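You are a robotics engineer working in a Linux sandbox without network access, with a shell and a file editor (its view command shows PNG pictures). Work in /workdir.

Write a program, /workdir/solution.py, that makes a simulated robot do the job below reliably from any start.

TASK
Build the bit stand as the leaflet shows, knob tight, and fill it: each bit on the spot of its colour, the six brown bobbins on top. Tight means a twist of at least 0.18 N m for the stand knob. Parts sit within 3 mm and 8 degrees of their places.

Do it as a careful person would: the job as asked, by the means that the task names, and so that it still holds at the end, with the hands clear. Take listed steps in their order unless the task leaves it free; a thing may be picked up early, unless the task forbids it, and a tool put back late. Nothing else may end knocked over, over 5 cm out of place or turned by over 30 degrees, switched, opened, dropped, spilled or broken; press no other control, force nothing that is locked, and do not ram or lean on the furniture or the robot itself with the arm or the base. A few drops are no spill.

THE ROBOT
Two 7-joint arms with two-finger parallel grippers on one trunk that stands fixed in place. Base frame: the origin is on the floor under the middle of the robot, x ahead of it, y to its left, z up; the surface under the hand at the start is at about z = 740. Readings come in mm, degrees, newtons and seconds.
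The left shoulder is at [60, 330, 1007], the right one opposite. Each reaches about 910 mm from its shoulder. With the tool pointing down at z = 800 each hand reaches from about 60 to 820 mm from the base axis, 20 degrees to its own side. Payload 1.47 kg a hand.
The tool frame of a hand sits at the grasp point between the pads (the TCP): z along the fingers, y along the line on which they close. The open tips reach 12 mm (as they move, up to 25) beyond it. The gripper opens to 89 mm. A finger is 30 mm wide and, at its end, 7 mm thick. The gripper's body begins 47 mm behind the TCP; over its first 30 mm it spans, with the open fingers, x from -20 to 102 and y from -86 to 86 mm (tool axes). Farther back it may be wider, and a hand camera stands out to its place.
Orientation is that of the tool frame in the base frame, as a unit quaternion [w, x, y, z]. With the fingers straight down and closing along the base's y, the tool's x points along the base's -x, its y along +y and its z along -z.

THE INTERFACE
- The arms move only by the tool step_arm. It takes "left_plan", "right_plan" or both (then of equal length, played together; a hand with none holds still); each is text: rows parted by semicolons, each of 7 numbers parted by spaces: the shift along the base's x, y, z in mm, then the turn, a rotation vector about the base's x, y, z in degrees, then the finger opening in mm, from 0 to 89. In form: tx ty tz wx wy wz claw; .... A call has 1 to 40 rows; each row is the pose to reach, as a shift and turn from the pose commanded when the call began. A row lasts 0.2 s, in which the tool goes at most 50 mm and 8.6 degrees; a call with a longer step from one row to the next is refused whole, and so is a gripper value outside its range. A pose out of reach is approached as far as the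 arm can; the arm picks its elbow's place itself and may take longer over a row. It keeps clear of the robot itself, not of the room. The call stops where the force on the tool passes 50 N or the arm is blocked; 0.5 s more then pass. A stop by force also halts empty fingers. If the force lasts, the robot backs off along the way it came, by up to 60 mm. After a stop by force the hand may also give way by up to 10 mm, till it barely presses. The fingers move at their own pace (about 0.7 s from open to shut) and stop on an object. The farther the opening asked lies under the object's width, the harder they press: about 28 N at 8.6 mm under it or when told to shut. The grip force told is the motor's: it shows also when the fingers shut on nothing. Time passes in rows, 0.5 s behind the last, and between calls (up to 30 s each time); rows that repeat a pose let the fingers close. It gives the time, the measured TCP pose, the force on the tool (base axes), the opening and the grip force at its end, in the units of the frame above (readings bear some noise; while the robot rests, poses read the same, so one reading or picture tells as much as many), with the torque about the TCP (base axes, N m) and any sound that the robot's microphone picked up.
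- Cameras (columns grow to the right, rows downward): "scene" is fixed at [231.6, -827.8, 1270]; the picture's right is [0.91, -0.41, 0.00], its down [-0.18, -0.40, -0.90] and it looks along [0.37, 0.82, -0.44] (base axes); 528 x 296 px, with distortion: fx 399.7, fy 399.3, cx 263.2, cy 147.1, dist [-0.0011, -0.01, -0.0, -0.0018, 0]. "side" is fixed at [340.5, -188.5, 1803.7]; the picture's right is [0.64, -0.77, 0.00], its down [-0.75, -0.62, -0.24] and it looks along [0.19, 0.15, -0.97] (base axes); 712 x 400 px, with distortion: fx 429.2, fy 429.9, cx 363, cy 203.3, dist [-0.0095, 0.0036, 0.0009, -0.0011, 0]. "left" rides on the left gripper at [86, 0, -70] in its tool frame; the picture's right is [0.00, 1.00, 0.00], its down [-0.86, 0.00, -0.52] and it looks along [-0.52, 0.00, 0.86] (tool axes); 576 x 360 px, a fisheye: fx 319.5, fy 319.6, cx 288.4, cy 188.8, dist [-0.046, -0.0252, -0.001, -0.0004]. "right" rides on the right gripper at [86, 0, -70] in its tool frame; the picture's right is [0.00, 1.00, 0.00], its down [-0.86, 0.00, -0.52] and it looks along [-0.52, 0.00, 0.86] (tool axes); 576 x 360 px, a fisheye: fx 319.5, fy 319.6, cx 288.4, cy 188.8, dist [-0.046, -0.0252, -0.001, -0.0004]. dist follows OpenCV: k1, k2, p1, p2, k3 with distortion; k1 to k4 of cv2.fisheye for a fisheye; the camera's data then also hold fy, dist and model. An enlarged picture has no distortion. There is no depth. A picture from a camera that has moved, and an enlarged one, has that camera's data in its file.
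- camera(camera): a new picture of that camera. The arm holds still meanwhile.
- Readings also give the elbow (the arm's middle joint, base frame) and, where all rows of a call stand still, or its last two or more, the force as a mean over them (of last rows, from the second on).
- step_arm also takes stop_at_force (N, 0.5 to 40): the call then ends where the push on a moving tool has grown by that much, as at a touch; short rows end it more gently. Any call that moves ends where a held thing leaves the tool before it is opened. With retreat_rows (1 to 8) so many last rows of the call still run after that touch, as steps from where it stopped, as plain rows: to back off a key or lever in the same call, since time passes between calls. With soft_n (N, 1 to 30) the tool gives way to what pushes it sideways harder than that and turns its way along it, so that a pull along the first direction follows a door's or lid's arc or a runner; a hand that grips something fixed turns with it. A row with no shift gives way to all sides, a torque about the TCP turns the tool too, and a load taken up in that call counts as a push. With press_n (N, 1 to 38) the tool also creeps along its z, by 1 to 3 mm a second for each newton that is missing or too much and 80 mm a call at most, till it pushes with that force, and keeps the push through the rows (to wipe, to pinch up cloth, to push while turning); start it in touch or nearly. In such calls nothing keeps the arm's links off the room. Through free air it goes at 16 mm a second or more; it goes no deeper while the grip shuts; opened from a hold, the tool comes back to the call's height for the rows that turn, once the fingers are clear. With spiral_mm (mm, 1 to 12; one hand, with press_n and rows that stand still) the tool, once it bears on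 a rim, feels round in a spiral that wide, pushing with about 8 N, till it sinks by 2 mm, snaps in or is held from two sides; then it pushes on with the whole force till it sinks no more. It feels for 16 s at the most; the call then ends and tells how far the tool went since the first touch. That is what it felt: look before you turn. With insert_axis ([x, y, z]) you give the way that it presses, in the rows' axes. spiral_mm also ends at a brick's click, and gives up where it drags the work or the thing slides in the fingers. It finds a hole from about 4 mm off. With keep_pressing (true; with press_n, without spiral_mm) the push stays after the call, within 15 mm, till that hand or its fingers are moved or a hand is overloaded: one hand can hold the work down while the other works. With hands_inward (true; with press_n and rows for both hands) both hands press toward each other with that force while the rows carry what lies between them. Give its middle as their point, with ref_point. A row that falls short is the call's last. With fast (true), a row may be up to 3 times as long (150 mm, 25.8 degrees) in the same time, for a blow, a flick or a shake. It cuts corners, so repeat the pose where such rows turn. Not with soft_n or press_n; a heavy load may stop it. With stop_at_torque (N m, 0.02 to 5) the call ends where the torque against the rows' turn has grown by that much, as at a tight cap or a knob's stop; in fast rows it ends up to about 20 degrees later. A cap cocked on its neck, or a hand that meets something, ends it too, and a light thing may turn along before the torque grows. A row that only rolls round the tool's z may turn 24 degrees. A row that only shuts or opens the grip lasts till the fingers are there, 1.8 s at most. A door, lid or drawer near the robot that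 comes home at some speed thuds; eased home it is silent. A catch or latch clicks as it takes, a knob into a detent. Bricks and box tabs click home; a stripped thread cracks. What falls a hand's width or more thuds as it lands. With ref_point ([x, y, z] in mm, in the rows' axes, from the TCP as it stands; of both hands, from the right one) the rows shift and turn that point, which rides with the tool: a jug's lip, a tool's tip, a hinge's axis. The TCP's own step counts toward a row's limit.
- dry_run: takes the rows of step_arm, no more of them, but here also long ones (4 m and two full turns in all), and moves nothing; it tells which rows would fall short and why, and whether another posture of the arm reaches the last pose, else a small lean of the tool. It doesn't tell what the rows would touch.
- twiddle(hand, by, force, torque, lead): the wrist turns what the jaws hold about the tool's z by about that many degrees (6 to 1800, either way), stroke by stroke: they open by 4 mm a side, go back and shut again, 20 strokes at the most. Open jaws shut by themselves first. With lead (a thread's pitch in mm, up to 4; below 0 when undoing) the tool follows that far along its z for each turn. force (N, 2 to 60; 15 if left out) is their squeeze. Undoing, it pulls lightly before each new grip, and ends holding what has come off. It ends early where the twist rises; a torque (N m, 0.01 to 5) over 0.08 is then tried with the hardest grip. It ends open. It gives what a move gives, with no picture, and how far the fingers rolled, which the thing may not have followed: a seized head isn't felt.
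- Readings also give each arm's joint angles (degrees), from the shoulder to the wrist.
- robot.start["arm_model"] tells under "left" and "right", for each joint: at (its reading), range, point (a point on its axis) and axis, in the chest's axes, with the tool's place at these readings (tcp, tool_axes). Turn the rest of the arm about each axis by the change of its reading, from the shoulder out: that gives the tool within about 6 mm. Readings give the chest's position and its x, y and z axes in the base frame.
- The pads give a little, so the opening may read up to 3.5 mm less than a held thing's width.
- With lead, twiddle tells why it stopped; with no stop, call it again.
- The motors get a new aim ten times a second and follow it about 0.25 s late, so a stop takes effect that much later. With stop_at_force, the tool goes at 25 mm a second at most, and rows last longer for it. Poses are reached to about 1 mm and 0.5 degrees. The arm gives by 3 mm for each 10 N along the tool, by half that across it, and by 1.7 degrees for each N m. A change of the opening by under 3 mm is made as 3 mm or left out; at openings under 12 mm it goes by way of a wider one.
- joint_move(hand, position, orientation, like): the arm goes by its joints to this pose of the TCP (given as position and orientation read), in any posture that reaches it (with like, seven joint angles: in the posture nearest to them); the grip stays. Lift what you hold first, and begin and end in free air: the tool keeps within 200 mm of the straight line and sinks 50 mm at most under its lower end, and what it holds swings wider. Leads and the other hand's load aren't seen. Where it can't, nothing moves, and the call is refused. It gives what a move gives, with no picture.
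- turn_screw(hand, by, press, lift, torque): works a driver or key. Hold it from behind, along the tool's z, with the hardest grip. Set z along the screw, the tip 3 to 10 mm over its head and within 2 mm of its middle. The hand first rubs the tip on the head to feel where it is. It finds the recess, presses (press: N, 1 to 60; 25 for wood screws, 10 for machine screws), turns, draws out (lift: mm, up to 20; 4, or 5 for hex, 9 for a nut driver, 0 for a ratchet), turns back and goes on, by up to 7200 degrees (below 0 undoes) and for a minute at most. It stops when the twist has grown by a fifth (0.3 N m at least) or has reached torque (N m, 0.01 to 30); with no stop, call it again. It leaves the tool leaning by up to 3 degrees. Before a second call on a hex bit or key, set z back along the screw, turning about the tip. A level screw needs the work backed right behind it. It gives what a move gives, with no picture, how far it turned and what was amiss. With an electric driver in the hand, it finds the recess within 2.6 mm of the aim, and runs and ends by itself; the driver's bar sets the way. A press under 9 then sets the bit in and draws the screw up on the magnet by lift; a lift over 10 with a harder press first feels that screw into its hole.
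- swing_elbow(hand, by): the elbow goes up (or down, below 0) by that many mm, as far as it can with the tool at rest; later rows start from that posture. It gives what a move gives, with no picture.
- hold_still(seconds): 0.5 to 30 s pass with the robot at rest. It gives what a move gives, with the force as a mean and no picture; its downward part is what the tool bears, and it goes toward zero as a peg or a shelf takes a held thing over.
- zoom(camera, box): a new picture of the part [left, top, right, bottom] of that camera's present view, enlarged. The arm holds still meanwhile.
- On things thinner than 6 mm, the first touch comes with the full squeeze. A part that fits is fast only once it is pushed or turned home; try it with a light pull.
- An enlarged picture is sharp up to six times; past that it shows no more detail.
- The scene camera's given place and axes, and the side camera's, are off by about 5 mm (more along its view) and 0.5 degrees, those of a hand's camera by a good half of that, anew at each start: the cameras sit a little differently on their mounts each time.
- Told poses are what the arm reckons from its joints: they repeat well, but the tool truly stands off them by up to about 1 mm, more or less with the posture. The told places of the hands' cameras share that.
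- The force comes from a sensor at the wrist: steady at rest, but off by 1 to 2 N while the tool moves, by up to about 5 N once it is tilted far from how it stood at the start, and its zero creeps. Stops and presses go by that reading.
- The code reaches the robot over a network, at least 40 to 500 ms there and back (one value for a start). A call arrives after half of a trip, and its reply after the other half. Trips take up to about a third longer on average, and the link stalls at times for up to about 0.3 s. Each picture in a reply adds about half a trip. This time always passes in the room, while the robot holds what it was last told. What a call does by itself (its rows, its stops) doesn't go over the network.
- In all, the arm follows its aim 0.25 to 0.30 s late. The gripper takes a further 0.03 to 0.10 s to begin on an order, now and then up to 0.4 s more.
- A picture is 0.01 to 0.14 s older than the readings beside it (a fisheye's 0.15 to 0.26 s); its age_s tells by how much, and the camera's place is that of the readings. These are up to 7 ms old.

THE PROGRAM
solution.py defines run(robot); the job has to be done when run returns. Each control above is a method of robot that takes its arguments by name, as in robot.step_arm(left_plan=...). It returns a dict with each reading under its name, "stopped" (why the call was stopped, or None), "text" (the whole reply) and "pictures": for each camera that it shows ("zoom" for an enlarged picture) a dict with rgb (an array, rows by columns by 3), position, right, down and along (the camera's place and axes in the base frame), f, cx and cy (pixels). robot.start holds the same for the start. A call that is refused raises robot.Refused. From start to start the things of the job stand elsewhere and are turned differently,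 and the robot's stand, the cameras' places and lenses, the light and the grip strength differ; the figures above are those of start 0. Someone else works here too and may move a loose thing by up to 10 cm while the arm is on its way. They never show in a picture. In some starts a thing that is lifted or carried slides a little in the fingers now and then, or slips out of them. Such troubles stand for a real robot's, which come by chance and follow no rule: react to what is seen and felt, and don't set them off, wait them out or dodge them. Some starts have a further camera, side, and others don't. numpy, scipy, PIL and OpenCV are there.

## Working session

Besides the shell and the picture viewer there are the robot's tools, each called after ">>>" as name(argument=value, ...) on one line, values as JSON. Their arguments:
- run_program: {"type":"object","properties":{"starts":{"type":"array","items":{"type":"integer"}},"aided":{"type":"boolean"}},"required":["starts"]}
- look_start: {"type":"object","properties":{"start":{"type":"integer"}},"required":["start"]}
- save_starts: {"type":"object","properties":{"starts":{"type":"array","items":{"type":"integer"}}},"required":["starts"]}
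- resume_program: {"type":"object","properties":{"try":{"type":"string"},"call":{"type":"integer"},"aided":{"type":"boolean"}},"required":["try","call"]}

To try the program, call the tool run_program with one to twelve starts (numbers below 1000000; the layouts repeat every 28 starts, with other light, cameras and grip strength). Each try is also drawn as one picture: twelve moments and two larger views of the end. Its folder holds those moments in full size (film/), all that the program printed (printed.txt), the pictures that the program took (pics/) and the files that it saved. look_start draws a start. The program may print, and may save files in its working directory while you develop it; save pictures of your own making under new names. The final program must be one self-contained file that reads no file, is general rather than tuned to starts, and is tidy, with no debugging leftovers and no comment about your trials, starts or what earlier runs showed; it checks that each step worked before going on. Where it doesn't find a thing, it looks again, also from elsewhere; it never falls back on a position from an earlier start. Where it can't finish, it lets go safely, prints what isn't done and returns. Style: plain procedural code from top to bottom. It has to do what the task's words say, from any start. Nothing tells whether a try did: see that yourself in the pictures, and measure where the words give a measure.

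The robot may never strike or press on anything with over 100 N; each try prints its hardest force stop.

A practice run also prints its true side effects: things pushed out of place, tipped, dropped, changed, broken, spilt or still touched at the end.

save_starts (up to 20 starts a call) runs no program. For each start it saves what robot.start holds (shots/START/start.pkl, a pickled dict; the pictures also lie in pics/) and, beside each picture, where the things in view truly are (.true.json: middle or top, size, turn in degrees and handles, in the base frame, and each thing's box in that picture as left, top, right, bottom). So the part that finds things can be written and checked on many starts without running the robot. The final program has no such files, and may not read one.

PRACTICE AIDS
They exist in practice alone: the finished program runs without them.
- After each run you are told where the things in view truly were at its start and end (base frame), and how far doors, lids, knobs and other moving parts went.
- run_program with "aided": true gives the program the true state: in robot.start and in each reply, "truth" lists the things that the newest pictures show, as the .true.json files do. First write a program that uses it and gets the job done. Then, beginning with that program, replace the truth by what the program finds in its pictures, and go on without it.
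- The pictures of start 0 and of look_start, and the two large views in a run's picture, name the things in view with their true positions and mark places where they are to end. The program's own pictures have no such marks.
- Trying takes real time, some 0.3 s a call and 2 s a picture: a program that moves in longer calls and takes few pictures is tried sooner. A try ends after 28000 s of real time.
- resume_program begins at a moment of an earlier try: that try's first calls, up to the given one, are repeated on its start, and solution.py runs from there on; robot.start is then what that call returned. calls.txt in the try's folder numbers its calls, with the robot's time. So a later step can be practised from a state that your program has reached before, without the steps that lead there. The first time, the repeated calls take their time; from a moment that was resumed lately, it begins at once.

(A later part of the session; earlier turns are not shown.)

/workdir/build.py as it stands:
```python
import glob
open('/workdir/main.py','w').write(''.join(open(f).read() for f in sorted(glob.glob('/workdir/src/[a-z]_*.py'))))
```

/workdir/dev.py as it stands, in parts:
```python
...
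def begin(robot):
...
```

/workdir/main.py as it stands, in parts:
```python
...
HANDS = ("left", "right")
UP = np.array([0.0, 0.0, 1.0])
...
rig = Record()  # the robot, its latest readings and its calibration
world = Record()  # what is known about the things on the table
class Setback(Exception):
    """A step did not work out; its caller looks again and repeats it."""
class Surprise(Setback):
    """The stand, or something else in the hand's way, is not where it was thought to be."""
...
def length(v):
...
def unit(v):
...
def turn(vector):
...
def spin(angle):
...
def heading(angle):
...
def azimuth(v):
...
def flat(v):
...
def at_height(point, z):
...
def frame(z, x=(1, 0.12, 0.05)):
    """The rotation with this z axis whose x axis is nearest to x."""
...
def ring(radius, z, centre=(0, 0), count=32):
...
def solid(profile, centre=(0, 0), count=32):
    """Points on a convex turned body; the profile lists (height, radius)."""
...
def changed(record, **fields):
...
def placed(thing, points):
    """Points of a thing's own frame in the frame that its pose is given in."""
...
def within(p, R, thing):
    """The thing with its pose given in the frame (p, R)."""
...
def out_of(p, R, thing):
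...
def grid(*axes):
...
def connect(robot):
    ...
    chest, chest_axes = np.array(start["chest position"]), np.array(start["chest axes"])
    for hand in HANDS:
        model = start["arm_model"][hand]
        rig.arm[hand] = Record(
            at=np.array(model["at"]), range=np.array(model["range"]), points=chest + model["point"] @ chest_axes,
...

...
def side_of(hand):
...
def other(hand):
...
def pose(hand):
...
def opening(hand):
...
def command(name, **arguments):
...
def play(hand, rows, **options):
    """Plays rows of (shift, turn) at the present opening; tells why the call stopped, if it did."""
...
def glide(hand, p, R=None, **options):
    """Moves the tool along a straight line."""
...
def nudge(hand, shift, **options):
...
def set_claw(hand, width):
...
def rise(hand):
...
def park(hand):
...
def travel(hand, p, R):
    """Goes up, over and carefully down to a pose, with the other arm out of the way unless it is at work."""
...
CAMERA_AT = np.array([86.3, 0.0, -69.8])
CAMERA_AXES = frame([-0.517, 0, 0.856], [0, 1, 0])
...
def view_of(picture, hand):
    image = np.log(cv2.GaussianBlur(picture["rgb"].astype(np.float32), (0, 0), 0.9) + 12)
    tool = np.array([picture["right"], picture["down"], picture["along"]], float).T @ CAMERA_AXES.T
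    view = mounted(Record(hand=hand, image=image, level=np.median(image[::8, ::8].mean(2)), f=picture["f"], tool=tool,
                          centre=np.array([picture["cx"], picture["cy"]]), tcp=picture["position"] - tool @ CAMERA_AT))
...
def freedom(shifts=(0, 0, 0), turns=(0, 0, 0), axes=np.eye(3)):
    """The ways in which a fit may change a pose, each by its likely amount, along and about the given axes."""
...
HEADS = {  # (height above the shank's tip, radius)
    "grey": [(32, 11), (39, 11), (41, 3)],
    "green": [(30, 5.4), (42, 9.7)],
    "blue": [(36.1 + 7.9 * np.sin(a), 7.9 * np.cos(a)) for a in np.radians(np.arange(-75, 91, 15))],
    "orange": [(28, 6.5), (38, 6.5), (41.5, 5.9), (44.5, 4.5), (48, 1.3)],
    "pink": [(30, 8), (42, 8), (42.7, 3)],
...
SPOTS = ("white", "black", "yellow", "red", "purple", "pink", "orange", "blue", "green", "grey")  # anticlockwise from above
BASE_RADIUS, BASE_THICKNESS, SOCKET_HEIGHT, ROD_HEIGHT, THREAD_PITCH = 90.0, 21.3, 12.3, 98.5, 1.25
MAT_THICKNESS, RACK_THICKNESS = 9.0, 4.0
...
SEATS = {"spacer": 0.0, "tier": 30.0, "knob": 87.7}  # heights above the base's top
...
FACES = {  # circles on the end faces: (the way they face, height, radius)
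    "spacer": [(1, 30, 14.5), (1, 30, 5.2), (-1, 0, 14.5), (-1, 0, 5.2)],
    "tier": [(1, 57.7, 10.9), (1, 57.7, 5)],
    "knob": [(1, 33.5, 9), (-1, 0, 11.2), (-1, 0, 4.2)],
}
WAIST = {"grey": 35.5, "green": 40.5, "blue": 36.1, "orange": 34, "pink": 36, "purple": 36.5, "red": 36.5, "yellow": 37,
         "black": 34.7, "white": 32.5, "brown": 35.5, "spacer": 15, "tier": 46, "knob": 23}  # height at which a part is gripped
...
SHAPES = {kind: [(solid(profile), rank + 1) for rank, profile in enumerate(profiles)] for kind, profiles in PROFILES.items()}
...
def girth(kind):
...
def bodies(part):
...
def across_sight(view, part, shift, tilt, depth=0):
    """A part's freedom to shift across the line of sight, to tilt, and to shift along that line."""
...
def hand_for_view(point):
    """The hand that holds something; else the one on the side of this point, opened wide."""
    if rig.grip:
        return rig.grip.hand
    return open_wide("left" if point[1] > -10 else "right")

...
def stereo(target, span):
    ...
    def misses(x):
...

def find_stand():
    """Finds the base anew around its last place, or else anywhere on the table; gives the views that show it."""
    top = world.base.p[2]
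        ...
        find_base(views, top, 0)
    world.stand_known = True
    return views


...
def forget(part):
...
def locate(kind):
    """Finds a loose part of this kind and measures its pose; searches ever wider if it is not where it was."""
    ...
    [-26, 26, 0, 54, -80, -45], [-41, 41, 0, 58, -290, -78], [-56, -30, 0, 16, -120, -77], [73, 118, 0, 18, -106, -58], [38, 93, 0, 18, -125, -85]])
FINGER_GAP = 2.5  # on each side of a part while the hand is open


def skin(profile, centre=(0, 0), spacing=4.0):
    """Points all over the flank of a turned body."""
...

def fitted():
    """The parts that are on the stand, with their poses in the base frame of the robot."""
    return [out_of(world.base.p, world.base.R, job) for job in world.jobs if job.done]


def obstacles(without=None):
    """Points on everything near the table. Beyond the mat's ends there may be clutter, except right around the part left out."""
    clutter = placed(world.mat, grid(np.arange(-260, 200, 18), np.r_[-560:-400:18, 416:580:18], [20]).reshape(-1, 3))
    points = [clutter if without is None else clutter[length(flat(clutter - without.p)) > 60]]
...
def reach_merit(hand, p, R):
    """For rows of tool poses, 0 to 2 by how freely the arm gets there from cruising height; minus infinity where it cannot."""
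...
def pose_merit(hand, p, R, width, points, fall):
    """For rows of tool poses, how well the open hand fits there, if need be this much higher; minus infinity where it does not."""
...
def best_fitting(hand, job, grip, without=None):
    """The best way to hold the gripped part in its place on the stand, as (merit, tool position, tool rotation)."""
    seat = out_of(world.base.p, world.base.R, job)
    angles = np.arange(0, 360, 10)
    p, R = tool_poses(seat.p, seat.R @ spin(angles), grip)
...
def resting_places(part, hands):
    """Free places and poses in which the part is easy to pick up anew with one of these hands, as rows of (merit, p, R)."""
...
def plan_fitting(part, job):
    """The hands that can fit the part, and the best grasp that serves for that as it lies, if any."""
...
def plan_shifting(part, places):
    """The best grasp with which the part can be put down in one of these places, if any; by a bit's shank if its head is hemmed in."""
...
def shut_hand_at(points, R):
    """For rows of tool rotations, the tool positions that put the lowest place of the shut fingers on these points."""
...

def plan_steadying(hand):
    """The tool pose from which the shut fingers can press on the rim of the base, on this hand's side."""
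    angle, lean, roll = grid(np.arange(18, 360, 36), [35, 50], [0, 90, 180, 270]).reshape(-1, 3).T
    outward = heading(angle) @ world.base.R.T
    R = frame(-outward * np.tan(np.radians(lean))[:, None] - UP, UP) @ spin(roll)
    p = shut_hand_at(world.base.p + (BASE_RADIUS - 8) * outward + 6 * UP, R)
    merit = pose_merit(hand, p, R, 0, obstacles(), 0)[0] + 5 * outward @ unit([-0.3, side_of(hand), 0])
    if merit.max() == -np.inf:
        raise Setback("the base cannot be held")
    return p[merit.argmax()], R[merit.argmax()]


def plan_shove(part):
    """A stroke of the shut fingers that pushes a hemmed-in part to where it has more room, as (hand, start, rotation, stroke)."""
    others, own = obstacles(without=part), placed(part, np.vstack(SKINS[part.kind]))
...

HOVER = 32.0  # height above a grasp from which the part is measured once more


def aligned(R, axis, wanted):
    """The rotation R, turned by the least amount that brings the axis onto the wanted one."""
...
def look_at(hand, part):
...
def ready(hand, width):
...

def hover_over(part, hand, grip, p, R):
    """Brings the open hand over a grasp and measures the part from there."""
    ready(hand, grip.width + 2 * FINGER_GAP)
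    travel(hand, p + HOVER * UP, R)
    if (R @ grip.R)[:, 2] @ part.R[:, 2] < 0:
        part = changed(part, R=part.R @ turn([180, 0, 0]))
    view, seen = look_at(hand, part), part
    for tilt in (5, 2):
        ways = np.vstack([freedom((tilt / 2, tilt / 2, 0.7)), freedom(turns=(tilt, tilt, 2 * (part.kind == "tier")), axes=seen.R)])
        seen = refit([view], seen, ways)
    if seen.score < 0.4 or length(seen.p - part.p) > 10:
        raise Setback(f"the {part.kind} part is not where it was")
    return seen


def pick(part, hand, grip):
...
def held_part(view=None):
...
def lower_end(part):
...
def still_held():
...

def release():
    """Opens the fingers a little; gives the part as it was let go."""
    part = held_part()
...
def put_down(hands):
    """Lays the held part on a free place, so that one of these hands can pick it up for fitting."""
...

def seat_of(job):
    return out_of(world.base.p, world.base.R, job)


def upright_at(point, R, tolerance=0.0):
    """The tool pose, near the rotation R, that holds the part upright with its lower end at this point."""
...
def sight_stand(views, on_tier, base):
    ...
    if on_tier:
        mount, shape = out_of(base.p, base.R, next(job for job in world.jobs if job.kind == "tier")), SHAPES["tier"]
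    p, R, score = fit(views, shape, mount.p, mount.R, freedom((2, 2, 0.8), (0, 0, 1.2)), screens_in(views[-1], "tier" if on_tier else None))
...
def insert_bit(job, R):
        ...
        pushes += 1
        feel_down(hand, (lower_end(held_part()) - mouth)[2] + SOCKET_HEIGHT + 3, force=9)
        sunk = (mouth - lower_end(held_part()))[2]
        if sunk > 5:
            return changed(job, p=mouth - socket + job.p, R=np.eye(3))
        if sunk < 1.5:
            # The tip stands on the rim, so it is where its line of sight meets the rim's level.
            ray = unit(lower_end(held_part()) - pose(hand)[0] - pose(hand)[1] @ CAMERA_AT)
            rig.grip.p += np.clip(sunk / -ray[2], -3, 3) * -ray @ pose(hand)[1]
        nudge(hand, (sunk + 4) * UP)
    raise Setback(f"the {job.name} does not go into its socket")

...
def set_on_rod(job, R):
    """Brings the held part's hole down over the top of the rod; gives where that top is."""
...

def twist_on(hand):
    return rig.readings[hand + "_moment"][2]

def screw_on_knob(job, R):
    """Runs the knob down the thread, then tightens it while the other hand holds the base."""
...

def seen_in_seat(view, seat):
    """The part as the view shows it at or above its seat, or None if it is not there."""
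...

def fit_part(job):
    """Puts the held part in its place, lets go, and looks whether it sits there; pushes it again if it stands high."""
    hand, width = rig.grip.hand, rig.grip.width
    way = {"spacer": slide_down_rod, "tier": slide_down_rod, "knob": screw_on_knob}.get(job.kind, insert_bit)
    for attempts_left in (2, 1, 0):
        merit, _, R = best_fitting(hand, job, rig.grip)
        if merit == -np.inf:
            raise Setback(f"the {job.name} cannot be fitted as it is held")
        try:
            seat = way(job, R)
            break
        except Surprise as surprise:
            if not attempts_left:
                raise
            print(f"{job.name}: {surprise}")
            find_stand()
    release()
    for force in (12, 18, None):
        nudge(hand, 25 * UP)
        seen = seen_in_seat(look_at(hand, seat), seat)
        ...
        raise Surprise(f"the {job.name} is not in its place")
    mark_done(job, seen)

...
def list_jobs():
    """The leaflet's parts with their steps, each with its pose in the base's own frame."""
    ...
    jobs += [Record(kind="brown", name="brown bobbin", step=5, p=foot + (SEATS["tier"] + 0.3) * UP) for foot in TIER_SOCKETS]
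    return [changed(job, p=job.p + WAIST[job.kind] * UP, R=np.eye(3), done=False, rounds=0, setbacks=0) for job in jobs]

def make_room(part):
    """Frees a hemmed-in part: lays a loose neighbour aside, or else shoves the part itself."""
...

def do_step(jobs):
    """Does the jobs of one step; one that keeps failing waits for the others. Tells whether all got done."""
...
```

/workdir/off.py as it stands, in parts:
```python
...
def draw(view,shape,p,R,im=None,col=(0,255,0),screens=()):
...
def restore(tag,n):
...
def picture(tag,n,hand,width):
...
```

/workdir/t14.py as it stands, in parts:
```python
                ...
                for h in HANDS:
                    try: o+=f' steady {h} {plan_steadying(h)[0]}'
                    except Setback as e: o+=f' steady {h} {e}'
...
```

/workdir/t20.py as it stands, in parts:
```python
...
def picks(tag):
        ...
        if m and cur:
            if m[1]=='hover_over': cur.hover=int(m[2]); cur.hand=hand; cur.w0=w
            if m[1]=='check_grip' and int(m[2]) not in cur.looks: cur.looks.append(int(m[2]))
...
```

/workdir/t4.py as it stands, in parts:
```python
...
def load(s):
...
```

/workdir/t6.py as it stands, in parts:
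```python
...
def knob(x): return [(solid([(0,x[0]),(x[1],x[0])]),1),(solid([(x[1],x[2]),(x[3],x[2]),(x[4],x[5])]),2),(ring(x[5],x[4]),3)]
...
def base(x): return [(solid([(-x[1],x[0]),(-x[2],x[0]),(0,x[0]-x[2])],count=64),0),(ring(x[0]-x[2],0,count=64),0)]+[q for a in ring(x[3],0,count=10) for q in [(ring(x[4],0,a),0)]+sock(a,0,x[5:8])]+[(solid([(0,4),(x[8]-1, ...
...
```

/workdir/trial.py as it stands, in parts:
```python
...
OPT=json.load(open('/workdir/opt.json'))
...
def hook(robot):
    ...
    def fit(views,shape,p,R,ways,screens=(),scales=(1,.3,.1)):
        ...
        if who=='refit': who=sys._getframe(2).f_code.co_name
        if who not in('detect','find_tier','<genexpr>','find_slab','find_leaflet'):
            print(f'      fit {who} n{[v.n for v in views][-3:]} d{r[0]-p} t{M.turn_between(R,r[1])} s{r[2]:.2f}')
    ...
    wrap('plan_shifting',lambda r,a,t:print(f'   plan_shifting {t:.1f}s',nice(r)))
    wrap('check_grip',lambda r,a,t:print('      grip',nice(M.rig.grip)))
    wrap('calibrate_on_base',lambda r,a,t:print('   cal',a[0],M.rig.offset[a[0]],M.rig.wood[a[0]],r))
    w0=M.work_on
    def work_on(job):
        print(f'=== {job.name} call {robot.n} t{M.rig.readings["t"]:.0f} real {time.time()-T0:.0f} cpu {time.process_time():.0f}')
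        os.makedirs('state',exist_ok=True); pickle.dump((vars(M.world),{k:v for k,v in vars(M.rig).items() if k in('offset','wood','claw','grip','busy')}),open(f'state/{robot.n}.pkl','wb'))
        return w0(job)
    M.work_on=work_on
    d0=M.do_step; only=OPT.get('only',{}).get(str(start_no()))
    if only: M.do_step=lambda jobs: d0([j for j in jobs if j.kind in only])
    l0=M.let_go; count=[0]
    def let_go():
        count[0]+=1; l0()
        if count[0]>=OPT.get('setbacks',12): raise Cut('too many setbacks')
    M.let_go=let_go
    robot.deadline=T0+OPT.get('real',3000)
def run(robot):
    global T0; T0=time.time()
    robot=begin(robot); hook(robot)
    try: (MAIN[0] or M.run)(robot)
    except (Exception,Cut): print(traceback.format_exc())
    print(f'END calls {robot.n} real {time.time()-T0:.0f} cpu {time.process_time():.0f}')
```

```bash
cd /workdir; cat > tmp/ed.py <<'E'
def sub(f,a,b,n=1):
    s=open(f'/workdir/src/{f}.py').read(); assert s.count(a)>=1,(f,a[:60]); assert n==0 or s.count(a)==n,(f,a[:60],s.count(a)); open(f'/workdir/src/{f}.py','w').write(s.replace(a,b))
def cut(f,name,new):
    "replace a top-level def"
    import re
    s=open(f'/workdir/src/{f}.py').read(); m=re.search(r'^def '+name+r'\(.*?(?=^\S|\Z)',s,re.S|re.M); assert m,name
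    body=m[0]; tail=body[len(body.rstrip('\n')):]
    open(f'/workdir/src/{f}.py','w').write(s[:m.start()]+((new.strip('\n')+tail) if new else '')+s[m.end():])
E
cat > tmp/e1.py <<'E'
from ed import *
sub('c_eye','''    tool = np.array([picture["right"], picture["down"], picture["along"]], float).T @ CAMERA_AXES.T
''','''    tool = frame(picture["along"], np.array(picture["right"])) @ CAMERA_AXES.T
''')
sub('g_plan','np.r_[-560:-400:18, 416:580:18], [20])','np.r_[-560:-400:18, 416:580:18], [20, 42])')
sub('g_plan','angles = np.arange(0, 360, 10)','angles = np.arange(0, 360, 5)')
cut('g_plan','plan_steadying','''
def plan_steadying(hand):
    """The tool pose from which the shut fingers can press on the rim of the base, clear of the other hand as it turns the knob."""
    angle, lean, roll = grid(np.arange(18, 360, 36), [45, 53, 60], [0, 90, 180, 270]).reshape(-1, 3).T
    outward = heading(angle) @ world.base.R.T
    R = frame(-outward * np.tan(np.radians(lean))[:, None] - UP, UP) @ spin(roll)
    p = shut_hand_at(world.base.p + (BASE_RADIUS - 8) * outward + 6 * UP, R)
    swept = pose(other(hand))[0] + skin([(-35, 45), (15, 50), (20, 85), (40, 85), (45, 130), (130, 130), (300, 90)], spacing=12)
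    merit = pose_merit(hand, p, R, 0, np.vstack([obstacles(), swept]), 0)[0] + reach_merit(hand, p - STAND_OFF * R[:, :, 2], R)
    merit += 5 * outward @ unit([-0.3, side_of(hand), 0])
    if merit.max() == -np.inf:
        raise Setback("the base cannot be held")
    return p[merit.argmax()], R[merit.argmax()]
''')
sub('g_plan','''FINGER_GAP = 2.5  # on each side of a part while the hand is open
''','''FINGER_GAP = 2.5  # on each side of a part while the hand is open
STAND_OFF = 130.0  # from which the hand comes in to hold the base
''')
cut('e_scene','refit','''
def refit(views, part, ways, screens=(), shape=None):
    """The part's pose from these views, near the given one."""
    facing = unit(np.mean([view.eye for view in views], 0) - part.p) @ part.R[:, 2]
    faces = [(height, radius) for side, height, radius in FACES.get(part.kind, []) if side * facing > 0.4]
    rings = [(ring(radius, height - WAIST[part.kind]), 4 + i) for i, (height, radius) in enumerate(faces)]
    p, R, score = fit(views, (shape or SHAPES[part.kind]) + rings, part.p, part.R, ways, screens)
    return Record(kind=part.kind, p=p, R=R, score=score)
''')
cut('h_act','hover_over','''
def hover_over(part, hand, grip, p, R):
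    """Brings the open hand over a grasp and measures the part from there."""
    ready(hand, grip.width + 2 * FINGER_GAP)
    travel(hand, p + HOVER * UP, R)
    if (R @ grip.R)[:, 2] @ part.R[:, 2] < 0:
        part = changed(part, R=part.R @ turn([180, 0, 0]))
    view, seen = look_at(hand, part), part
    for leeway in (2.5, 1):
        tilts = freedom(turns=(leeway, leeway, leeway * (part.kind == "tier")), axes=seen.R)
        seen = refit([view], seen, np.vstack([freedom((leeway, leeway, 0)), tilts]))
    if seen.score < 0.4 or length(seen.p - part.p) > 10:
        raise Setback(f"the {part.kind} part is not where it was")
    return seen
''')
cut('h_act','pick','''
def take_hold(part, hand, grip):
    """From just above the part: lowers the hand around it and grips it."""
    R = pose(hand)[1]
    R = aligned(R, R @ grip.R[:, 2], part.R[:, 2])
    p = part.p - R @ grip.p
    glide(hand, p + HOVER * UP, R)
    feel_down(hand, pose(hand)[0][2] - p[2])
    held = within(*pose(hand), part)
    if not on_pads(held.p + grip.station * held.R[:, 2]) or pose(hand)[0][2] > p[2] + 5:
        world.snags.append(pose(hand)[0])
        raise Surprise(f"the hand met something beside the {part.kind} part")
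    held.p[1] = -grip.station * held.R[1, 2]
    set_claw(hand, 0)
    rig.grip = changed(grip, hand=hand, p=held.p, R=held.R)


def on_pads(point):
    return abs(point[0]) < 15.5 and point[2] < 24


def pick(part, hand, grip):
    take_hold(part, hand, grip)
    nudge(hand, 50 * UP)
    check_grip()
'''.replace("        world.snags.append(pose(hand)[0])\n",""))
cut('h_act','check_grip','''
def check_grip(view=None):
    """Makes sure that the part is still in the fingers, and measures how it sits there.
    One view tells little of its distance, so that is changed only where it has clearly slid."""
    grip = rig.grip
    if not still_held():
        raise Setback(f"the {grip.kind} part is not in the fingers")
    view = view or look_at(grip.hand, held_part())
    part, shape = held_part(view), None
    if not grip.station and grip.kind in HEADS:
        limit = np.array([99, opening(grip.hand) / 2, 99])  # the pads sink into the head
        shape = [((np.clip(placed(grip, points), -limit, limit) - grip.p) @ grip.R, rank) for points, rank in SHAPES[grip.kind]]
    seen = refit([view], part, across_sight(view, part, 1.2, 3), shape=shape)
    slid = refit([view], part, across_sight(view, part, 3.5, 9, 3), shape=shape)
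    if slid.score > seen.score + 0.12:
        seen = slid
    if seen.score < 0.3:
        raise Setback(f"the {grip.kind} part is not to be seen in the fingers")
    held = within(view.tcp, view.tool, seen)
    rig.grip = changed(grip, p=held.p, R=held.R)
''')
sub('h_act','''        feel_down(hand, (lower_end(held_part()) - mouth)[2] + SOCKET_HEIGHT + 3, force=9)
        sunk = (mouth - lower_end(held_part()))[2]
        if sunk > 5:
            return changed(job, p=mouth - socket + job.p, R=np.eye(3))
        if sunk < 1.5:
            # The tip stands on the rim, so it is where its line of sight meets the rim's level.
            ray = unit(lower_end(held_part()) - pose(hand)[0] - pose(hand)[1] @ CAMERA_AT)
            rig.grip.p += np.clip(sunk / -ray[2], -3, 3) * -ray @ pose(hand)[1]
        nudge(hand, (sunk + 4) * UP)
''','''        feel_down(hand, (lower_end(held_part()) - mouth)[2] + SOCKET_HEIGHT + 7, force=9, soft_n=2)
        sunk = (mouth - lower_end(held_part()))[2]
        excess = sunk - (SOCKET_HEIGHT - 0.3) * (sunk > 5)
        if sunk > 5 and abs(excess) < 2.2:
            return changed(job, p=mouth - socket + job.p, R=np.eye(3))
        nudge(hand, (sunk + 5) * UP)
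        if not 1.5 < sunk <= 5:
            # The tip stood on the rim or beside the socket, so it is where its line of sight meets that level.
            ray = unit(lower_end(rig.grip) - CAMERA_AT)
            rig.grip.p += np.clip(excess / (pose(hand)[1] @ ray)[2], -6, 6) * ray
''')
cut('h_act','twist_on','')
cut('h_act','screw_on_knob','''
def tighten(seat):
    """Runs the gripped knob down the thread and tightens it, while the other hand holds the base."""
    hand, helper = rig.grip.hand, other(rig.grip.hand)
    p, R = plan_steadying(helper)
    rig.busy = hand
    ready(helper, 0)
    travel(helper, p - STAND_OFF * R[:, 2], R)
    try:
        glide(helper, p, stop_at_force=4)
        feel_down(helper, 10)
        play(helper, np.zeros((4, 6)), press_n=15, insert_axis=[0, 0, -1], keep_pressing=True)
        rig.grip = None
        for _ in range(8):
            stopped = command("twiddle", hand=hand, by=1800, force=15, torque=KNOB_TORQUE, lead=THREAD_PITCH)["stopped"]
            rig.claw[hand] = opening(hand)
            if stopped and twist_borne(hand) > 0.19:
                return True
    finally:
        nudge(helper, 6 * UP)
        nudge(helper, -STAND_OFF * R[:, 2])
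        park(helper)
        rig.busy = None


def twist_borne(hand):
    """Grips the knob and turns it a little, up to its torque; tells the twist (N m) that it stands."""
    free = rig.readings[hand + "_moment"][2]
    set_claw(hand, 0)
    play(hand, np.outer(np.arange(1, 31) / 2, [0, 0, 0, 0, 0, -1]), stop_at_torque=KNOB_TORQUE - 0.03)
    twist = abs(rig.readings[hand + "_moment"][2] - free)
    set_claw(hand, girth("knob") + 4 * FINGER_GAP)
    return twist


def screw_on_knob(job, R):
    seat = changed(job, p=set_on_rod(job, R) - ROD_HEIGHT * UP + job.p, R=np.eye(3))
    job.tight = tighten(seat)
    return seat
''')
sub('h_act','''is measured once more
''','''is measured once more
KNOB_TORQUE = 0.26  # N m
''')
sub('h_act','''    release()
    for force in (12, 18, None):''','''    if rig.grip:
        release()
    for force in (12, 18, None):''')
sub('h_act','''    for hand in HANDS:
        rise(hand)
''','''    for hand in sorted(HANDS, key=lambda hand: -pose(hand)[0][2]):
        rise(hand)
''')
sub('d_models','98.5, 1.25','98.5, 1.5')
E
cd tmp && python e1.py && cd .. && python build.py && python - <<'E'
s=open('trial.py').read()
s=s.replace("    w0=M.work_on\n","""    f0=M.feel_down
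    def feel_down(*a,**k):
        r=f0(*a,**k); L=sys._getframe(1).f_locals
        if 'mouth' in L: print('      sunk',(L['mouth']-M.lower_end(M.held_part())))
        return r
    M.feel_down=feel_down
    w0=M.work_on
""")
s=s.replace("    robot=begin(robot); hook(robot)\n","""    robot=begin(robot); hook(robot)
    if OPT.get('resume'): resume(robot,*OPT['resume'])
""")
s=s.replace("def run(robot):","""def resume(robot,tag,n):
    import off
    now=robot.start; robot.n=n; c0=M.connect
    def connect(r):
        r.start=pickle.load(open(f'/workdir/shots/{tag.split("_")[1]}/start.pkl','rb')); c0(r); M.rig.readings.update(now)
    M.connect=connect; M.get_bearings=lambda: off.restore(tag,n)
def run(robot):""")
open('trial.py','w').write(s)
E
cat > opt.json <<'E'
{"real": 900, "setbacks": 1, "only": {"0": ["knob"]}, "resume": ["15_0",147]}
E
python t14.py 0 | grep knob; sed -n 145,149p runs/015_start0/calls.txt
```

```text
  knob az-176 z1.0 rl DIRECT r a0 [-6.  0. 14.] steady left [556.52  39.78 793.54] steady right [ 557.37 -121.15  793.54] 0.4s
145 246.0 s hold_still
146 246.1 s zoom
147 248.2 s step_arm
148 252.4 s joint_move
149 255.0 s joint_move
```

>>> resume_program(try="015_start0", call=147)

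```text
start 0: the program ran to its end; ended at 536 s after 57 calls; force stops 0; side effects: bs base is still touched; picture: runs/016_start0/film.png
truly, at the start (base frame, mm): bit stand base middle [615.0, -40.0, 809.0], turned -90.0 degrees; barrel stone middle [554.0, 76.0, 757.0], turned 167.0 degrees; bullet stone middle [590.0, 103.0, 759.0], turned -130.0 degrees; ball stone middle [751.0, 193.0, 754.0], turned -73.0 degrees; cup stone middle [734.0, -34.0, 755.0], turned -76.0 degrees; saucer stone middle [683.0, 159.0, 760.0], turned -172.0 degrees; felt cone middle [725.0, 283.0, 756.0], turned 85.0 degrees; rubber point middle [758.0, 103.0, 755.0], turned -151.0 degrees; bristle wheel middle [624.0, 259.0, 763.0], turned -147.0 degrees; flap wheel middle [578.0, 304.0, 758.0], turned 150.0 degrees; buffing wheel middle [720.0, 142.0, 760.0], turned 78.0 degrees; turned spacer middle [534.0, -290.0, 764.0], turned -26.0 degrees; upper tier middle [493.0, -209.0, 778.0], turned 89.0 degrees; sanding bobbin middle [621.0, 104.0, 759.0], turned 147.0 degrees; sanding bobbin middle [589.0, -175.0, 755.0], turned 33.0 degrees; sanding bobbin middle [686.0, -279.0, 755.0], turned 21.0 degrees
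truly, at the end (base frame, mm): bit stand base middle [608.0, -42.0, 809.0], turned -96.0 degrees; barrel stone middle [553.0, 75.0, 757.0], turned 167.0 degrees; bullet stone middle [590.0, 100.0, 759.0], turned -129.0 degrees; ball stone middle [753.0, 191.0, 754.0], turned -73.0 degrees; cup stone middle [736.0, -36.0, 754.0], turned -76.0 degrees; saucer stone middle [682.0, 157.0, 760.0], turned -173.0 degrees; felt cone middle [727.0, 280.0, 756.0], turned 85.0 degrees; rubber point middle [758.0, 101.0, 755.0], turned -151.0 degrees; bristle wheel middle [624.0, 256.0, 763.0], turned -147.0 degrees; flap wheel middle [578.0, 304.0, 758.0], turned 150.0 degrees; buffing wheel middle [721.0, 138.0, 760.0], turned 78.0 degrees; turned spacer middle [609.0, -41.0, 785.0], turned 31.0 degrees; upper tier middle [608.0, -42.0, 829.0], turned 144.0 degrees; sanding bobbin middle [621.0, 103.0, 759.0], turned 149.0 degrees; sanding bobbin middle [588.0, -177.0, 755.0], turned 33.0 degrees; sanding bobbin middle [685.0, -281.0, 755.0], turned 20.0 degrees
```

```bash
cd /workdir; python lg.py 16_0 175-260 | cut -c1-250
```

```text
 #177 sa r1 t295 p[615.9 -41.4 911.1] w28.8 g28.0 F[0.8 0.2 0. ] M0.01 J[27 33 1 80 -1 66 57] 
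 #178 sa r1 t296 p[615.6 -41.1 910.6] w28.8 g27.8 F[0.7 0.3 0.1] M0.01 J[27 33 1 80 -1 66 57] 
 #179 sa r10 {'saf': 3} t298 p[615.4 -41. 902.2] w28.8 g27.9 F[0.7 0.2 0.3] M0.01 J[27 34 1 81 -1 65 57] STOP row 6 : touch; the commanded pose now lies on the row's line, as far along as the tool got 
 #180 sa l3 t299 p[419.7 500.1 1019.9] w0.0 g21.8 F[-0.3 0.6 -0.3] M-0.06 J[-24 -35 -6 149 18 40 -41] 
 #181 jm l t302 p[614.5 160. 974.8] w0.0 g21.8 F[-0.8 0.3 -0.6] M0.09 J[-7 21 8 101 55 70 -25] 
 #182 sa l6 {'saf': 5} t306 p[614.3 160. 874.6] w0.0 g21.9 F[-0.5 -0.2 -0.2] M0.07 J[-7 30 9 104 58 62 -35] 
 #183 sa l4 {'saf': 4} t312 p[614.8 56.1 795.7] w0.0 g21.3 F[-0.6 0.3 -0.5] M0.07 J[2 41 12 101 65 50 -38] 
 #184 sa l5 {'saf': 3} t314 p[615.7 56.7 788.5] w0.0 g21.6 F[-0.4 -0.1 0.4] M0.07 J[2 42 12 100 66 49 -39] STOP row 5 : touch; the commanded pose now lies on the row's line, as far along as the tool got 
 #185 sa l4 {'press_n': 15, 'insert_axis': [0, 0, -1], 'keep_pressing': True} t315 p[615.9 56.7 788.2] w0.0 g21.8 F[-7.8 4.3 15.7] M-0.04 J[2 42 12 100 65 50 -40] 
 #186 twiddle r {'by': 1800, 'force': 15, 'torque': 0.26, 'lead': 1.5} t377 p[615.6 -40.8 899.6] w42.4 g0.1 F[0.6 0.3 -0.1] M0.01 J[41 36 -18 80 12 67 160] fingers rolled: 1010.0|strokes: 7 
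 #187 twiddle r {'by': 1800, 'force': 15, 'torque': 0.26, 'lead': 1.5} t437 p[616. -41.9 898.6] w42.8 g0.1 F[0.1 0.9 -0.4] M0.01 J[41 35 -19 82 12 65 160] fingers rolled: 900.0|strokes: 6 
 #188 twiddle r {'by': 1800, 'force': 15, 'torque': 0.26, 'lead': 1.5} t472 p[614.4 -41.8 897.9] w43.6 g0.1 F[0.4 0.7 -0.3] M0.01 J[20 34 10 81 -6 65 5] STOP the twist at the wrist rose to the torque asked for fingers rolled: 233.0|strokes: 4 
 #189 sa r3 t474 p[614.9 -41.8 898.3] w28.8 g28.1 F[-2.4 1.6 1.3] M0.05 J[20 34 10 81 -5 65 5] 
 #190 sa r30 {'stop_at_torque': 0.23} t475 p[614.9 -42.1 898.3] w28.8 g28.3 F[0.9 2.4 -0.3] M-0.02 J[20 34 10 81 -5 65 5] STOP row 3 : the torque grew by the amount asked 
 #191 sa r3 t476 p[614.6 -42. 898.5] w39.6 g0.2 F[0.2 0.7 -0.3] M0.01 J[20 34 10 81 -5 65 5] 
 #192 twiddle r {'by': 1800, 'force': 15, 'torque': 0.26, 'lead': 1.5} t488 p[614.7 -42.2 898.2] w43.6 g0.1 F[0.8 0.4 -0.3] M0.01 J[20 34 10 82 -5 65 7] STOP the twist at the wrist rose to the torque asked for fingers rolled: 1.0|strokes: 2 
 #193 sa r3 t490 p[614.3 -41.6 898.3] w28.8 g28.0 F[0.8 2. -0.3] M0.04 J[20 34 10 82 -5 64 7] 
 #194 sa r30 {'stop_at_torque': 0.23} t491 p[614.3 -41.5 898.3] w29.2 g27.9 F[1.8 2.2 -0.4] M-0.06 J[20 34 9 82 -5 64 7] STOP row 4 : the torque grew by the amount asked 
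 #195 sa r3 t493 p[613.9 -41.7 898.5] w39.6 g0.0 F[0.4 0.5 -0.5] M0.01 J[20 34 10 82 -5 64 7] 
 #196 twiddle r {'by': 1800, 'force': 15, 'torque': 0.26, 'lead': 1.5} t505 p[613.8 -41.7 897.8] w43.6 g0.0 F[0.6 0.5 -0.5] M0.01 J[21 34 9 82 -5 64 10] STOP the twist at the wrist rose to the torque asked for fingers rolled: 1.0|strokes: 2 
 #197 sa r3 t506 p[613.6 -41.4 898.1] w29.2 g28.1 F[-1.9 1.2 -0.4] M0.08 J[21 34 9 82 -5 64 10] 
 #198 sa r30 {'stop_at_torque': 0.23} t507 p[613.7 -41.4 898.1] w29.2 g28.0 F[0.6 2.3 -0.3] M0.01 J[21 34 9 82 -5 64 10] STOP row 3 : the torque grew by the amount asked 
 #199 sa r3 t509 p[613.4 -41.4 898.3] w39.6 g0.0 F[0.9 0.7 -0.3] M0.01 J[21 34 9 82 -5 64 10] 
 #200 twiddle r {'by': 1800, 'force': 15, 'torque': 0.26, 'lead': 1.5} t520 p[612.7 -41.4 898.1] w43.6 g0.1 F[0.2 0.7 -0.3] M0.01 J[21 33 9 83 -5 64 11] STOP the twist at the wrist rose to the torque asked for fingers rolled: 0.0|strokes: 2 
 #201 sa r3 t522 p[612.3 -40.9 898.5] w29.2 g27.9 F[-2. 0.6 1.8] M0.05 J[21 33 9 83 -5 64 11] 
 #202 sa r30 {'stop_at_torque': 0.23} t523 p[612.3 -41. 898.5] w29.2 g28.2 F[1.8 1.8 -0.2] M-0.05 J[21 33 9 83 -5 64 11] STOP row 3 : the torque grew by the amount asked 
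 #203 sa r3 t525 p[612.1 -41.1 898.6] w39.6 g0.0 F[0.4 0.9 -0.2] M0.01 J[21 33 9 83 -5 64 11] 
 #204 twiddle r {'by': 1800, 'force': 15, 'torque': 0.26, 'lead': 1.5} t536 p[611.7 -40.9 898.3] w43.6 g0.1 F[0.6 0.9 -0.2] M0.01 J[21 33 9 83 -4 64 12] STOP the twist at the wrist rose to the torque asked for fingers rolled: 1.0|strokes: 2 
Traceback (most recent call last): 
 File "/workdir/main.py", line 1637, in tighten 
 if stopped and twist_borne(hand) > 0.19: 
 ~~~~~~~~~~~^^^^^^ 
 File "/workdir/main.py", line 1649, in twist_borne 
 set_claw(hand, 0) 
 ~~~~~~~~^^^^^^^^^ 
 File "/workdir/main.py", line 239, in set_claw 
 play(hand, np.zeros((3, 6))) 
 ~~~~^^^^^^^^^^^^^^^^^^^^^^^^ 
 File "/workdir/main.py", line 203, in play 
 stopped = command("sa", **{hand + "_plan": plan}, **options)["stopped"] 
 ~~~~~~~^^^^^^^^^^^^^^^^^^^^^^^^^^^^^^^^^^^^^^^^^^^^^^^^^ 
 File "/workdir/main.py", line 193, in command 
 reply = getattr(rig.robot, name)(**arguments) 
 File "/workdir/dev.py", line 14, in g 
 if t>s.deadline: raise Cut('time') 
 ^^^^^^^^^^^^^^^^^ 
dev.Cut: time 
 
During handling of the above exception, another exception occurred: 
 
Traceback (most recent call last): 
 File "/workdir/trial.py", line 82, in run 
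 try: (MAIN[0] or M.run)(robot) 
 ~~~~~~~~~~~~~~~~~~^^^^^^^ 
 File "/workdir/main.py", line 1796, in run 
 if not do_step([job for job in world.jobs if job.step == step]): 
 ~~~~~~~^^^^^^^^^^^^^^^^^^^^^^^^^^^^^^^^^^^^^^^^^^^^^^^^^ 
 File "/workdir/trial.py", line 65, in <lambda> 
 if only: M.do_step=lambda jobs: d0([j for j in jobs if j.kind in only]) 
 ~~^^^^^^^^^^^^^^^^^^^^^^^^^^^^^^^^^^^^^ 
 File "/workdir/main.py", line 1782, in do_step 
 work_on(job) 
 ~~~~~~~^^^^^ 
 File "/workdir/trial.py", line 62, in work_on 
 return w0(job) 
 File "/workdir/main.py", line 1762, in work_on 
 fit_part(job) 
 ~~~~~~~~^^^^^ 
 File "/workdir/main.py", line 1681, in fit_part 
 seat = way(job, R) 
 File "/workdir/main.py", line 1658, in screw_on_knob 
 job.tight = tighten(seat) 
 ~~~~~~~^^^^^^ 
 File "/workdir/main.py", line 1640, in tighten 
 nudge(helper, 6 * UP) 
 ~~~~~^^^^^^^^^^^^^^^^ 
 File "/workdir/main.py", line 227, in nudge 
 glide(hand, pose(hand)[0] + shift, **options) 
 ~~~~~^^^^^^^^^^^^^^^^^^^^^^^^^^^^^^^^^^^^^^^^ 
 File "/workdir/main.py", line 223, in glide 
 arrive(hand, p, play(hand, rows_to(hand, p, R), **options)) 
 ~~~~^^^^^^^^^^^^^^^^^^^^^^^^^^^^^^^^^^^^^^ 
 File "/workdir/main.py", line 203, in play 
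 stopped = command("sa", **{hand + "_plan": plan}, **options)["stopped"] 
 ~~~~~~~^^^^^^^^^^^^^^^^^^^^^^^^^^^^^^^^^^^^^^^^^^^^^^^^^ 
 File "/workdir/main.py", line 193, in command 
 reply = getattr(rig.robot, name)(**arguments) 
 File "/workdir/dev.py", line 14, in g 
 if t>s.deadline: raise Cut('time') 
 ^^^^^^^^^^^^^^^^^ 
dev.Cut: time 
 
END calls 206 real 913 cpu 3 
```

View /workdir/runs/016_start0/film.png

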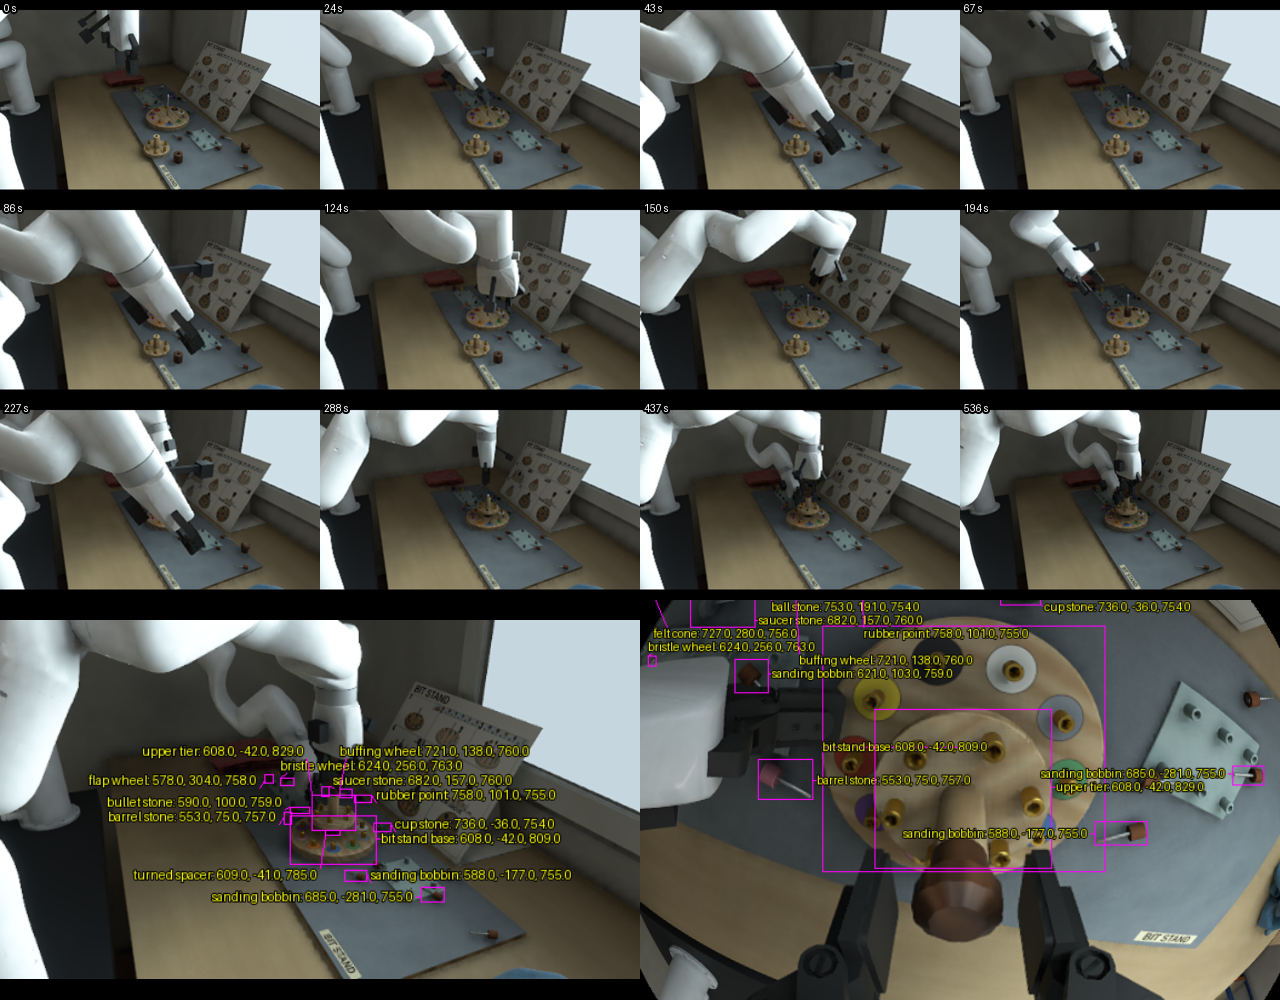

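```bash
cd /workdir; cat > tmp/e2.py <<'E'
from ed import *
cut('h_act','twist_borne','')
cut('h_act','tighten','''
def run_down(hand, seat):
    """Turns the knob till it stands its torque without giving any more; tells whether it came to that."""
    rig.grip = None
    for _ in range(7):
        reply = command("twiddle", hand=hand, by=1800, force=15, torque=KNOB_TORQUE, lead=THREAD_PITCH)
        rig.claw[hand], seat.p = opening(hand), at_height(pose(hand)[0], seat.p[2])
        if not reply["stopped"]:
            knob = seen_in_seat([look_at(hand, seat)], seat)
            if not knob:
                raise Surprise("the knob is not on the rod")
            nudge(hand, np.clip((knob.p - pose(hand)[0])[2] + 13, -5, 0) * UP)
        elif "torque" in reply["stopped"] and abs(reply["fingers rolled"]) < 10:
            return True
    return False


def tighten(job, seat):
    """Screws the gripped knob tight while the other hand holds the base."""
    hand, helper = rig.grip.hand, other(rig.grip.hand)
    p, R = plan_steadying(helper)
    rig.busy = hand
    ready(helper, 0)
    travel(helper, p - STAND_OFF * R[:, 2], R)
    try:
        glide(helper, p, stop_at_force=4)
        feel_down(helper, 10)
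        play(helper, np.zeros((4, 6)), press_n=14, insert_axis=[0, 0, -1], keep_pressing=True)
        job.placed, world.stand_known = True, False
        job.tight = run_down(hand, seat)
    finally:
        nudge(helper, 6 * UP)
        glide(helper, p - STAND_OFF * R[:, 2])
        park(helper)
        rig.busy = None
''')
cut('h_act','screw_on_knob','''
def screw_on_knob(job, R):
    seat = changed(job, p=set_on_rod(job, R) - ROD_HEIGHT * UP + job.p, R=np.eye(3))
    tighten(job, seat)
    return seat
''')
cut('h_act','seen_in_seat','''
def seen_in_seat(views, seat, highest=10):
    """The part as the views show it at its seat or up to this much above, or None if it is not there."""
    ways = np.vstack([freedom((0.6, 0.6, 2.5)), freedom(turns=(1.5, 1.5, 5 * (seat.kind == "tier")))])
    screens = [solid([(-1, 4.9), (SOCKET_HEIGHT, 4.9)]) + lower_end(seat)] * (seat.kind in HEADS)
    screens += [body for part in fitted() if part.step >= 4 and part.kind != seat.kind for body in bodies(part)]
    fits = [refit(views, changed(seat, p=seat.p + lift * UP), ways, screens) for lift in np.arange(0, highest + 1, 5)]
    seen = max(fits, key=lambda part: part.score)
    if seen.score > 0.42 and length(flat(seen.p - seat.p)) < 3.5:
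        return seen


def inspect(job):
    """Looks from above whether the job's part is at or above its seat."""
    seat = seat_of(job)
    highest = ROD_HEIGHT - SEATS[job.kind] if job.kind in SEATS else SOCKET_HEIGHT
    return seen_in_seat(stereo(seat.p, 170), seat, highest)


def accept(job, seen, seat):
    """Counts the job as done if its part was seen right down in its seat."""
    job.done = bool(seen) and abs(seen.p - seat.p)[2] < 2 and (job.kind != "knob" or job.tight)
    if job.done:
        world.last_seen = None
        if job.kind == "tier":
            turn_tier(seen.R)
    return job.done


def leave_in_seat(job, seat, hand):
    """Lets go of the part and looks whether it sits in its place."""
    job.placed = True
    if rig.grip:
        release()
    nudge(hand, 25 * UP)
    seen = seen_in_seat([look_at(hand, seat)], seat)
    rise(hand)
    if not accept(job, seen, seat):
        raise Surprise(f"the {job.name} is not right in its place")


def press_home(job, part, hand, grip):
    """Grips a part that stands high in its place, or a knob that is not tight, and finishes the work."""
    seat = changed(job, p=at_height(part.p, seat_of(job).p[2]), R=part.R)
    take_hold(part, hand, grip)
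    try:
        if job.kind == "knob":
            tighten(job, seat)
        else:
            feel_down(hand, (part.p - seat.p)[2] + 7, force=min(9 + 3 * job.setbacks, 20), soft_n=3)
    finally:
        if rig.grip:
            release()
    leave_in_seat(job, seat, hand)
''')
cut('h_act','fit_part','''
def fit_part(job):
    """Puts the held part in its place on the stand."""
    hand = rig.grip.hand
    way = {"spacer": slide_down_rod, "tier": slide_down_rod, "knob": screw_on_knob}.get(job.kind, insert_bit)
    for attempts_left in (2, 1, 0):
        merit, _, R = best_fitting(hand, job, rig.grip)
        if merit == -np.inf:
            raise Setback(f"the {job.name} cannot be fitted as it is held")
        try:
            seat = way(job, R)
        except Surprise as surprise:
            if not (attempts_left and rig.grip):
                raise
            print(f"{job.name}: {surprise}")
            find_stand()
        else:
            return leave_in_seat(job, seat, hand)
''')
cut('h_act','mark_done','')
sub('h_act','''        mount, shape = out_of(base.p, base.R, next(job for job in world.jobs if job.kind == "tier")), SHAPES["tier"]''','''        mount, shape = out_of(base.p, base.R, job_of("tier")), SHAPES["tier"]''')
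sub('h_act','''def seat_of(job):
    return out_of(world.base.p, world.base.R, job)


''','')
sub('g_plan','''def fitted():
    """The parts that are on the stand, with their poses in the base frame of the robot."""
    return [out_of(world.base.p, world.base.R, job) for job in world.jobs if job.done]


''','')
sub('g_plan','seat = out_of(world.base.p, world.base.R, job)','seat = seat_of(job)')
sub('f_survey','''def find_stand():''','''def job_of(kind):
    return next(job for job in world.jobs if job.kind == kind)


def seat_of(job):
    """The job's part as it is to sit on the stand, with its pose in the frame of the robot."""
    return out_of(world.base.p, world.base.R, job)


def fitted():
    return [seat_of(job) for job in world.jobs if job.done]


def turn_tier(R):
    """Notes how the tier is turned on the base; the bobbins' seats turn with it."""
    change = spin(wrap(azimuth(R[:, 0]) - azimuth(seat_of(job_of("tier")).R[:, 0]), 60))
    for job in world.jobs:
        if job.kind in ("tier", "brown"):
            job.p, job.R = change @ job.p, change @ job.R


def find_stand():''')
sub('f_survey','''    world.stand_known = True
    return views
''','''    if job_of("tier").done:
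        above_it = [body for part in fitted() if part.step > job_of("tier").step for body in bodies(part)]
        tier = refit(views, seat_of(job_of("tier")), freedom((0.5, 0.5, 0.5), (0, 0, 10)), above_it)
        if tier.score > 0.45:
            turn_tier(tier.R)
    world.stand_known = True
''')
sub('f_survey','''or else anywhere on the table; gives the views that show it."""''','''or else anywhere on the table."""''')
sub('h_act','''    screens += [body for part in fitted() if part.step >= 4 and part.kind != seat.kind for body in bodies(part)]
''','''    screens += [body for part in fitted() if part.step > max(seat.step, 1) for body in bodies(part)]
''')
sub('i_job','done=False, rounds=0, setbacks=0) for job in jobs]','placed=False, tight=False, done=False, rounds=0, setbacks=0)\n            for job in jobs]')
cut('i_job','work_on','''
def work_on(job):
    """One round of a job: its part is fitted, or driven home, or laid out so that it can be gripped for fitting."""
    part = inspect(job) if job.placed else None
    if accept(job, part, seat_of(job)):
        return
    job.placed = bool(part)
    part = part or locate(job.kind)
    for _ in range(3):
        hands, fitting = plan_fitting(part, job)
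        if job.placed and not fitting:
            raise Setback(f"the {job.name} cannot be gripped in its place")
        grasp = fitting or plan_shifting(part, resting_places(part, hands))
        if not grasp:
            return make_room(part)
        world.last_seen = part.p
        world.misses.append((part.kind, part.p))
        seen = hover_over(part, *grasp)
        as_planned = length(seen.p - part.p) < 3.5 and abs(seen.R[:, 2] @ part.R[:, 2]) > np.cos(np.radians(8))
        part.p, part.R = seen.p, seen.R
        if as_planned:
            break
    if job.placed:
        return press_home(job, part, *grasp[:2])
    pick(part, *grasp[:2])
    forget(part)
    world.misses.pop()
    if fitting:
        fit_part(job)
    else:
        put_down(hands)
''')
sub('i_job','''            let_go()
''','''            attempt(let_go)
''')
sub('i_job','''def do_step(jobs):''','''def attempt(action, *arguments, times=3):
    """Repeats an action till it works, each time a little differently; tells whether it did."""
    for _ in range(times):
        try:
            action(*arguments)
            return True
        except Setback as setback:
            print(setback)
            world.doubt = min(world.doubt + 0.5, 1.5)
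    return False


def do_step(jobs):''')
cut('i_job','run','''
def run(robot):
    connect(robot)
    world.jobs, world.parts, world.misses, world.snags = list_jobs(), [], [], []
    world.doubt, world.chance, world.stand_known = 0.0, np.random.default_rng(0), True
    if attempt(get_bearings, times=5):
        for step in sorted({job.step for job in world.jobs}):
            if not do_step([job for job in world.jobs if job.step == step]):
                break
    for hand in HANDS:
        attempt(park, hand)
    for job in world.jobs:
        if not job.done:
            print("not done:", job.name)
''')
E
cd tmp && python e2.py && cd .. && python build.py && python - <<'E'
s=open('trial.py').read()
s=s.replace("    wrap('check_grip'","    wrap('seen_in_seat',lambda r,a,t:print('      seat',a[1].kind,r and (r.p-a[1].p,round(r.score,2))) or r and [ (draw(v,M.SHAPES[r.kind],r.p,r.R,v.box[0]),save(v)) for v in a[0]])\n    wrap('check_grip'")
s=s.replace("'<genexpr>',","'<genexpr>','seen_in_seat',")
open('trial.py','w').write(s)
E
cat > opt.json <<'E'
{"real": 3600, "setbacks": 8}
E
python t14.py 0 | tail -3; free -m
```

```text
  brown az103 z-0.0 lr shift r a90 st0 [ 9.  0. 20.] from [ 641. -171.] to [ 560. -191.  755.] az140 z0.0 [0.4 0.3] 1.3s
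  brown az-30 z0.2 lr shift r a-90 st0 [-6.  0. 20.] from [ 711. -406.] to [ 561. -311.  755.] az60 z0.0 [0.3 0.3] 1.1s
  brown az-70 z0.0 r shift r a-105 st0 [-9.  0. 20.] from [ 692. -293.] to [ 561. -281.  755.] az120 z-0.0 [0.3 0.1] 1.1s
               total        used        free      shared  buff/cache   available
Mem:            3984         367        3593          13         257        3617
Swap:              0           0           0
```

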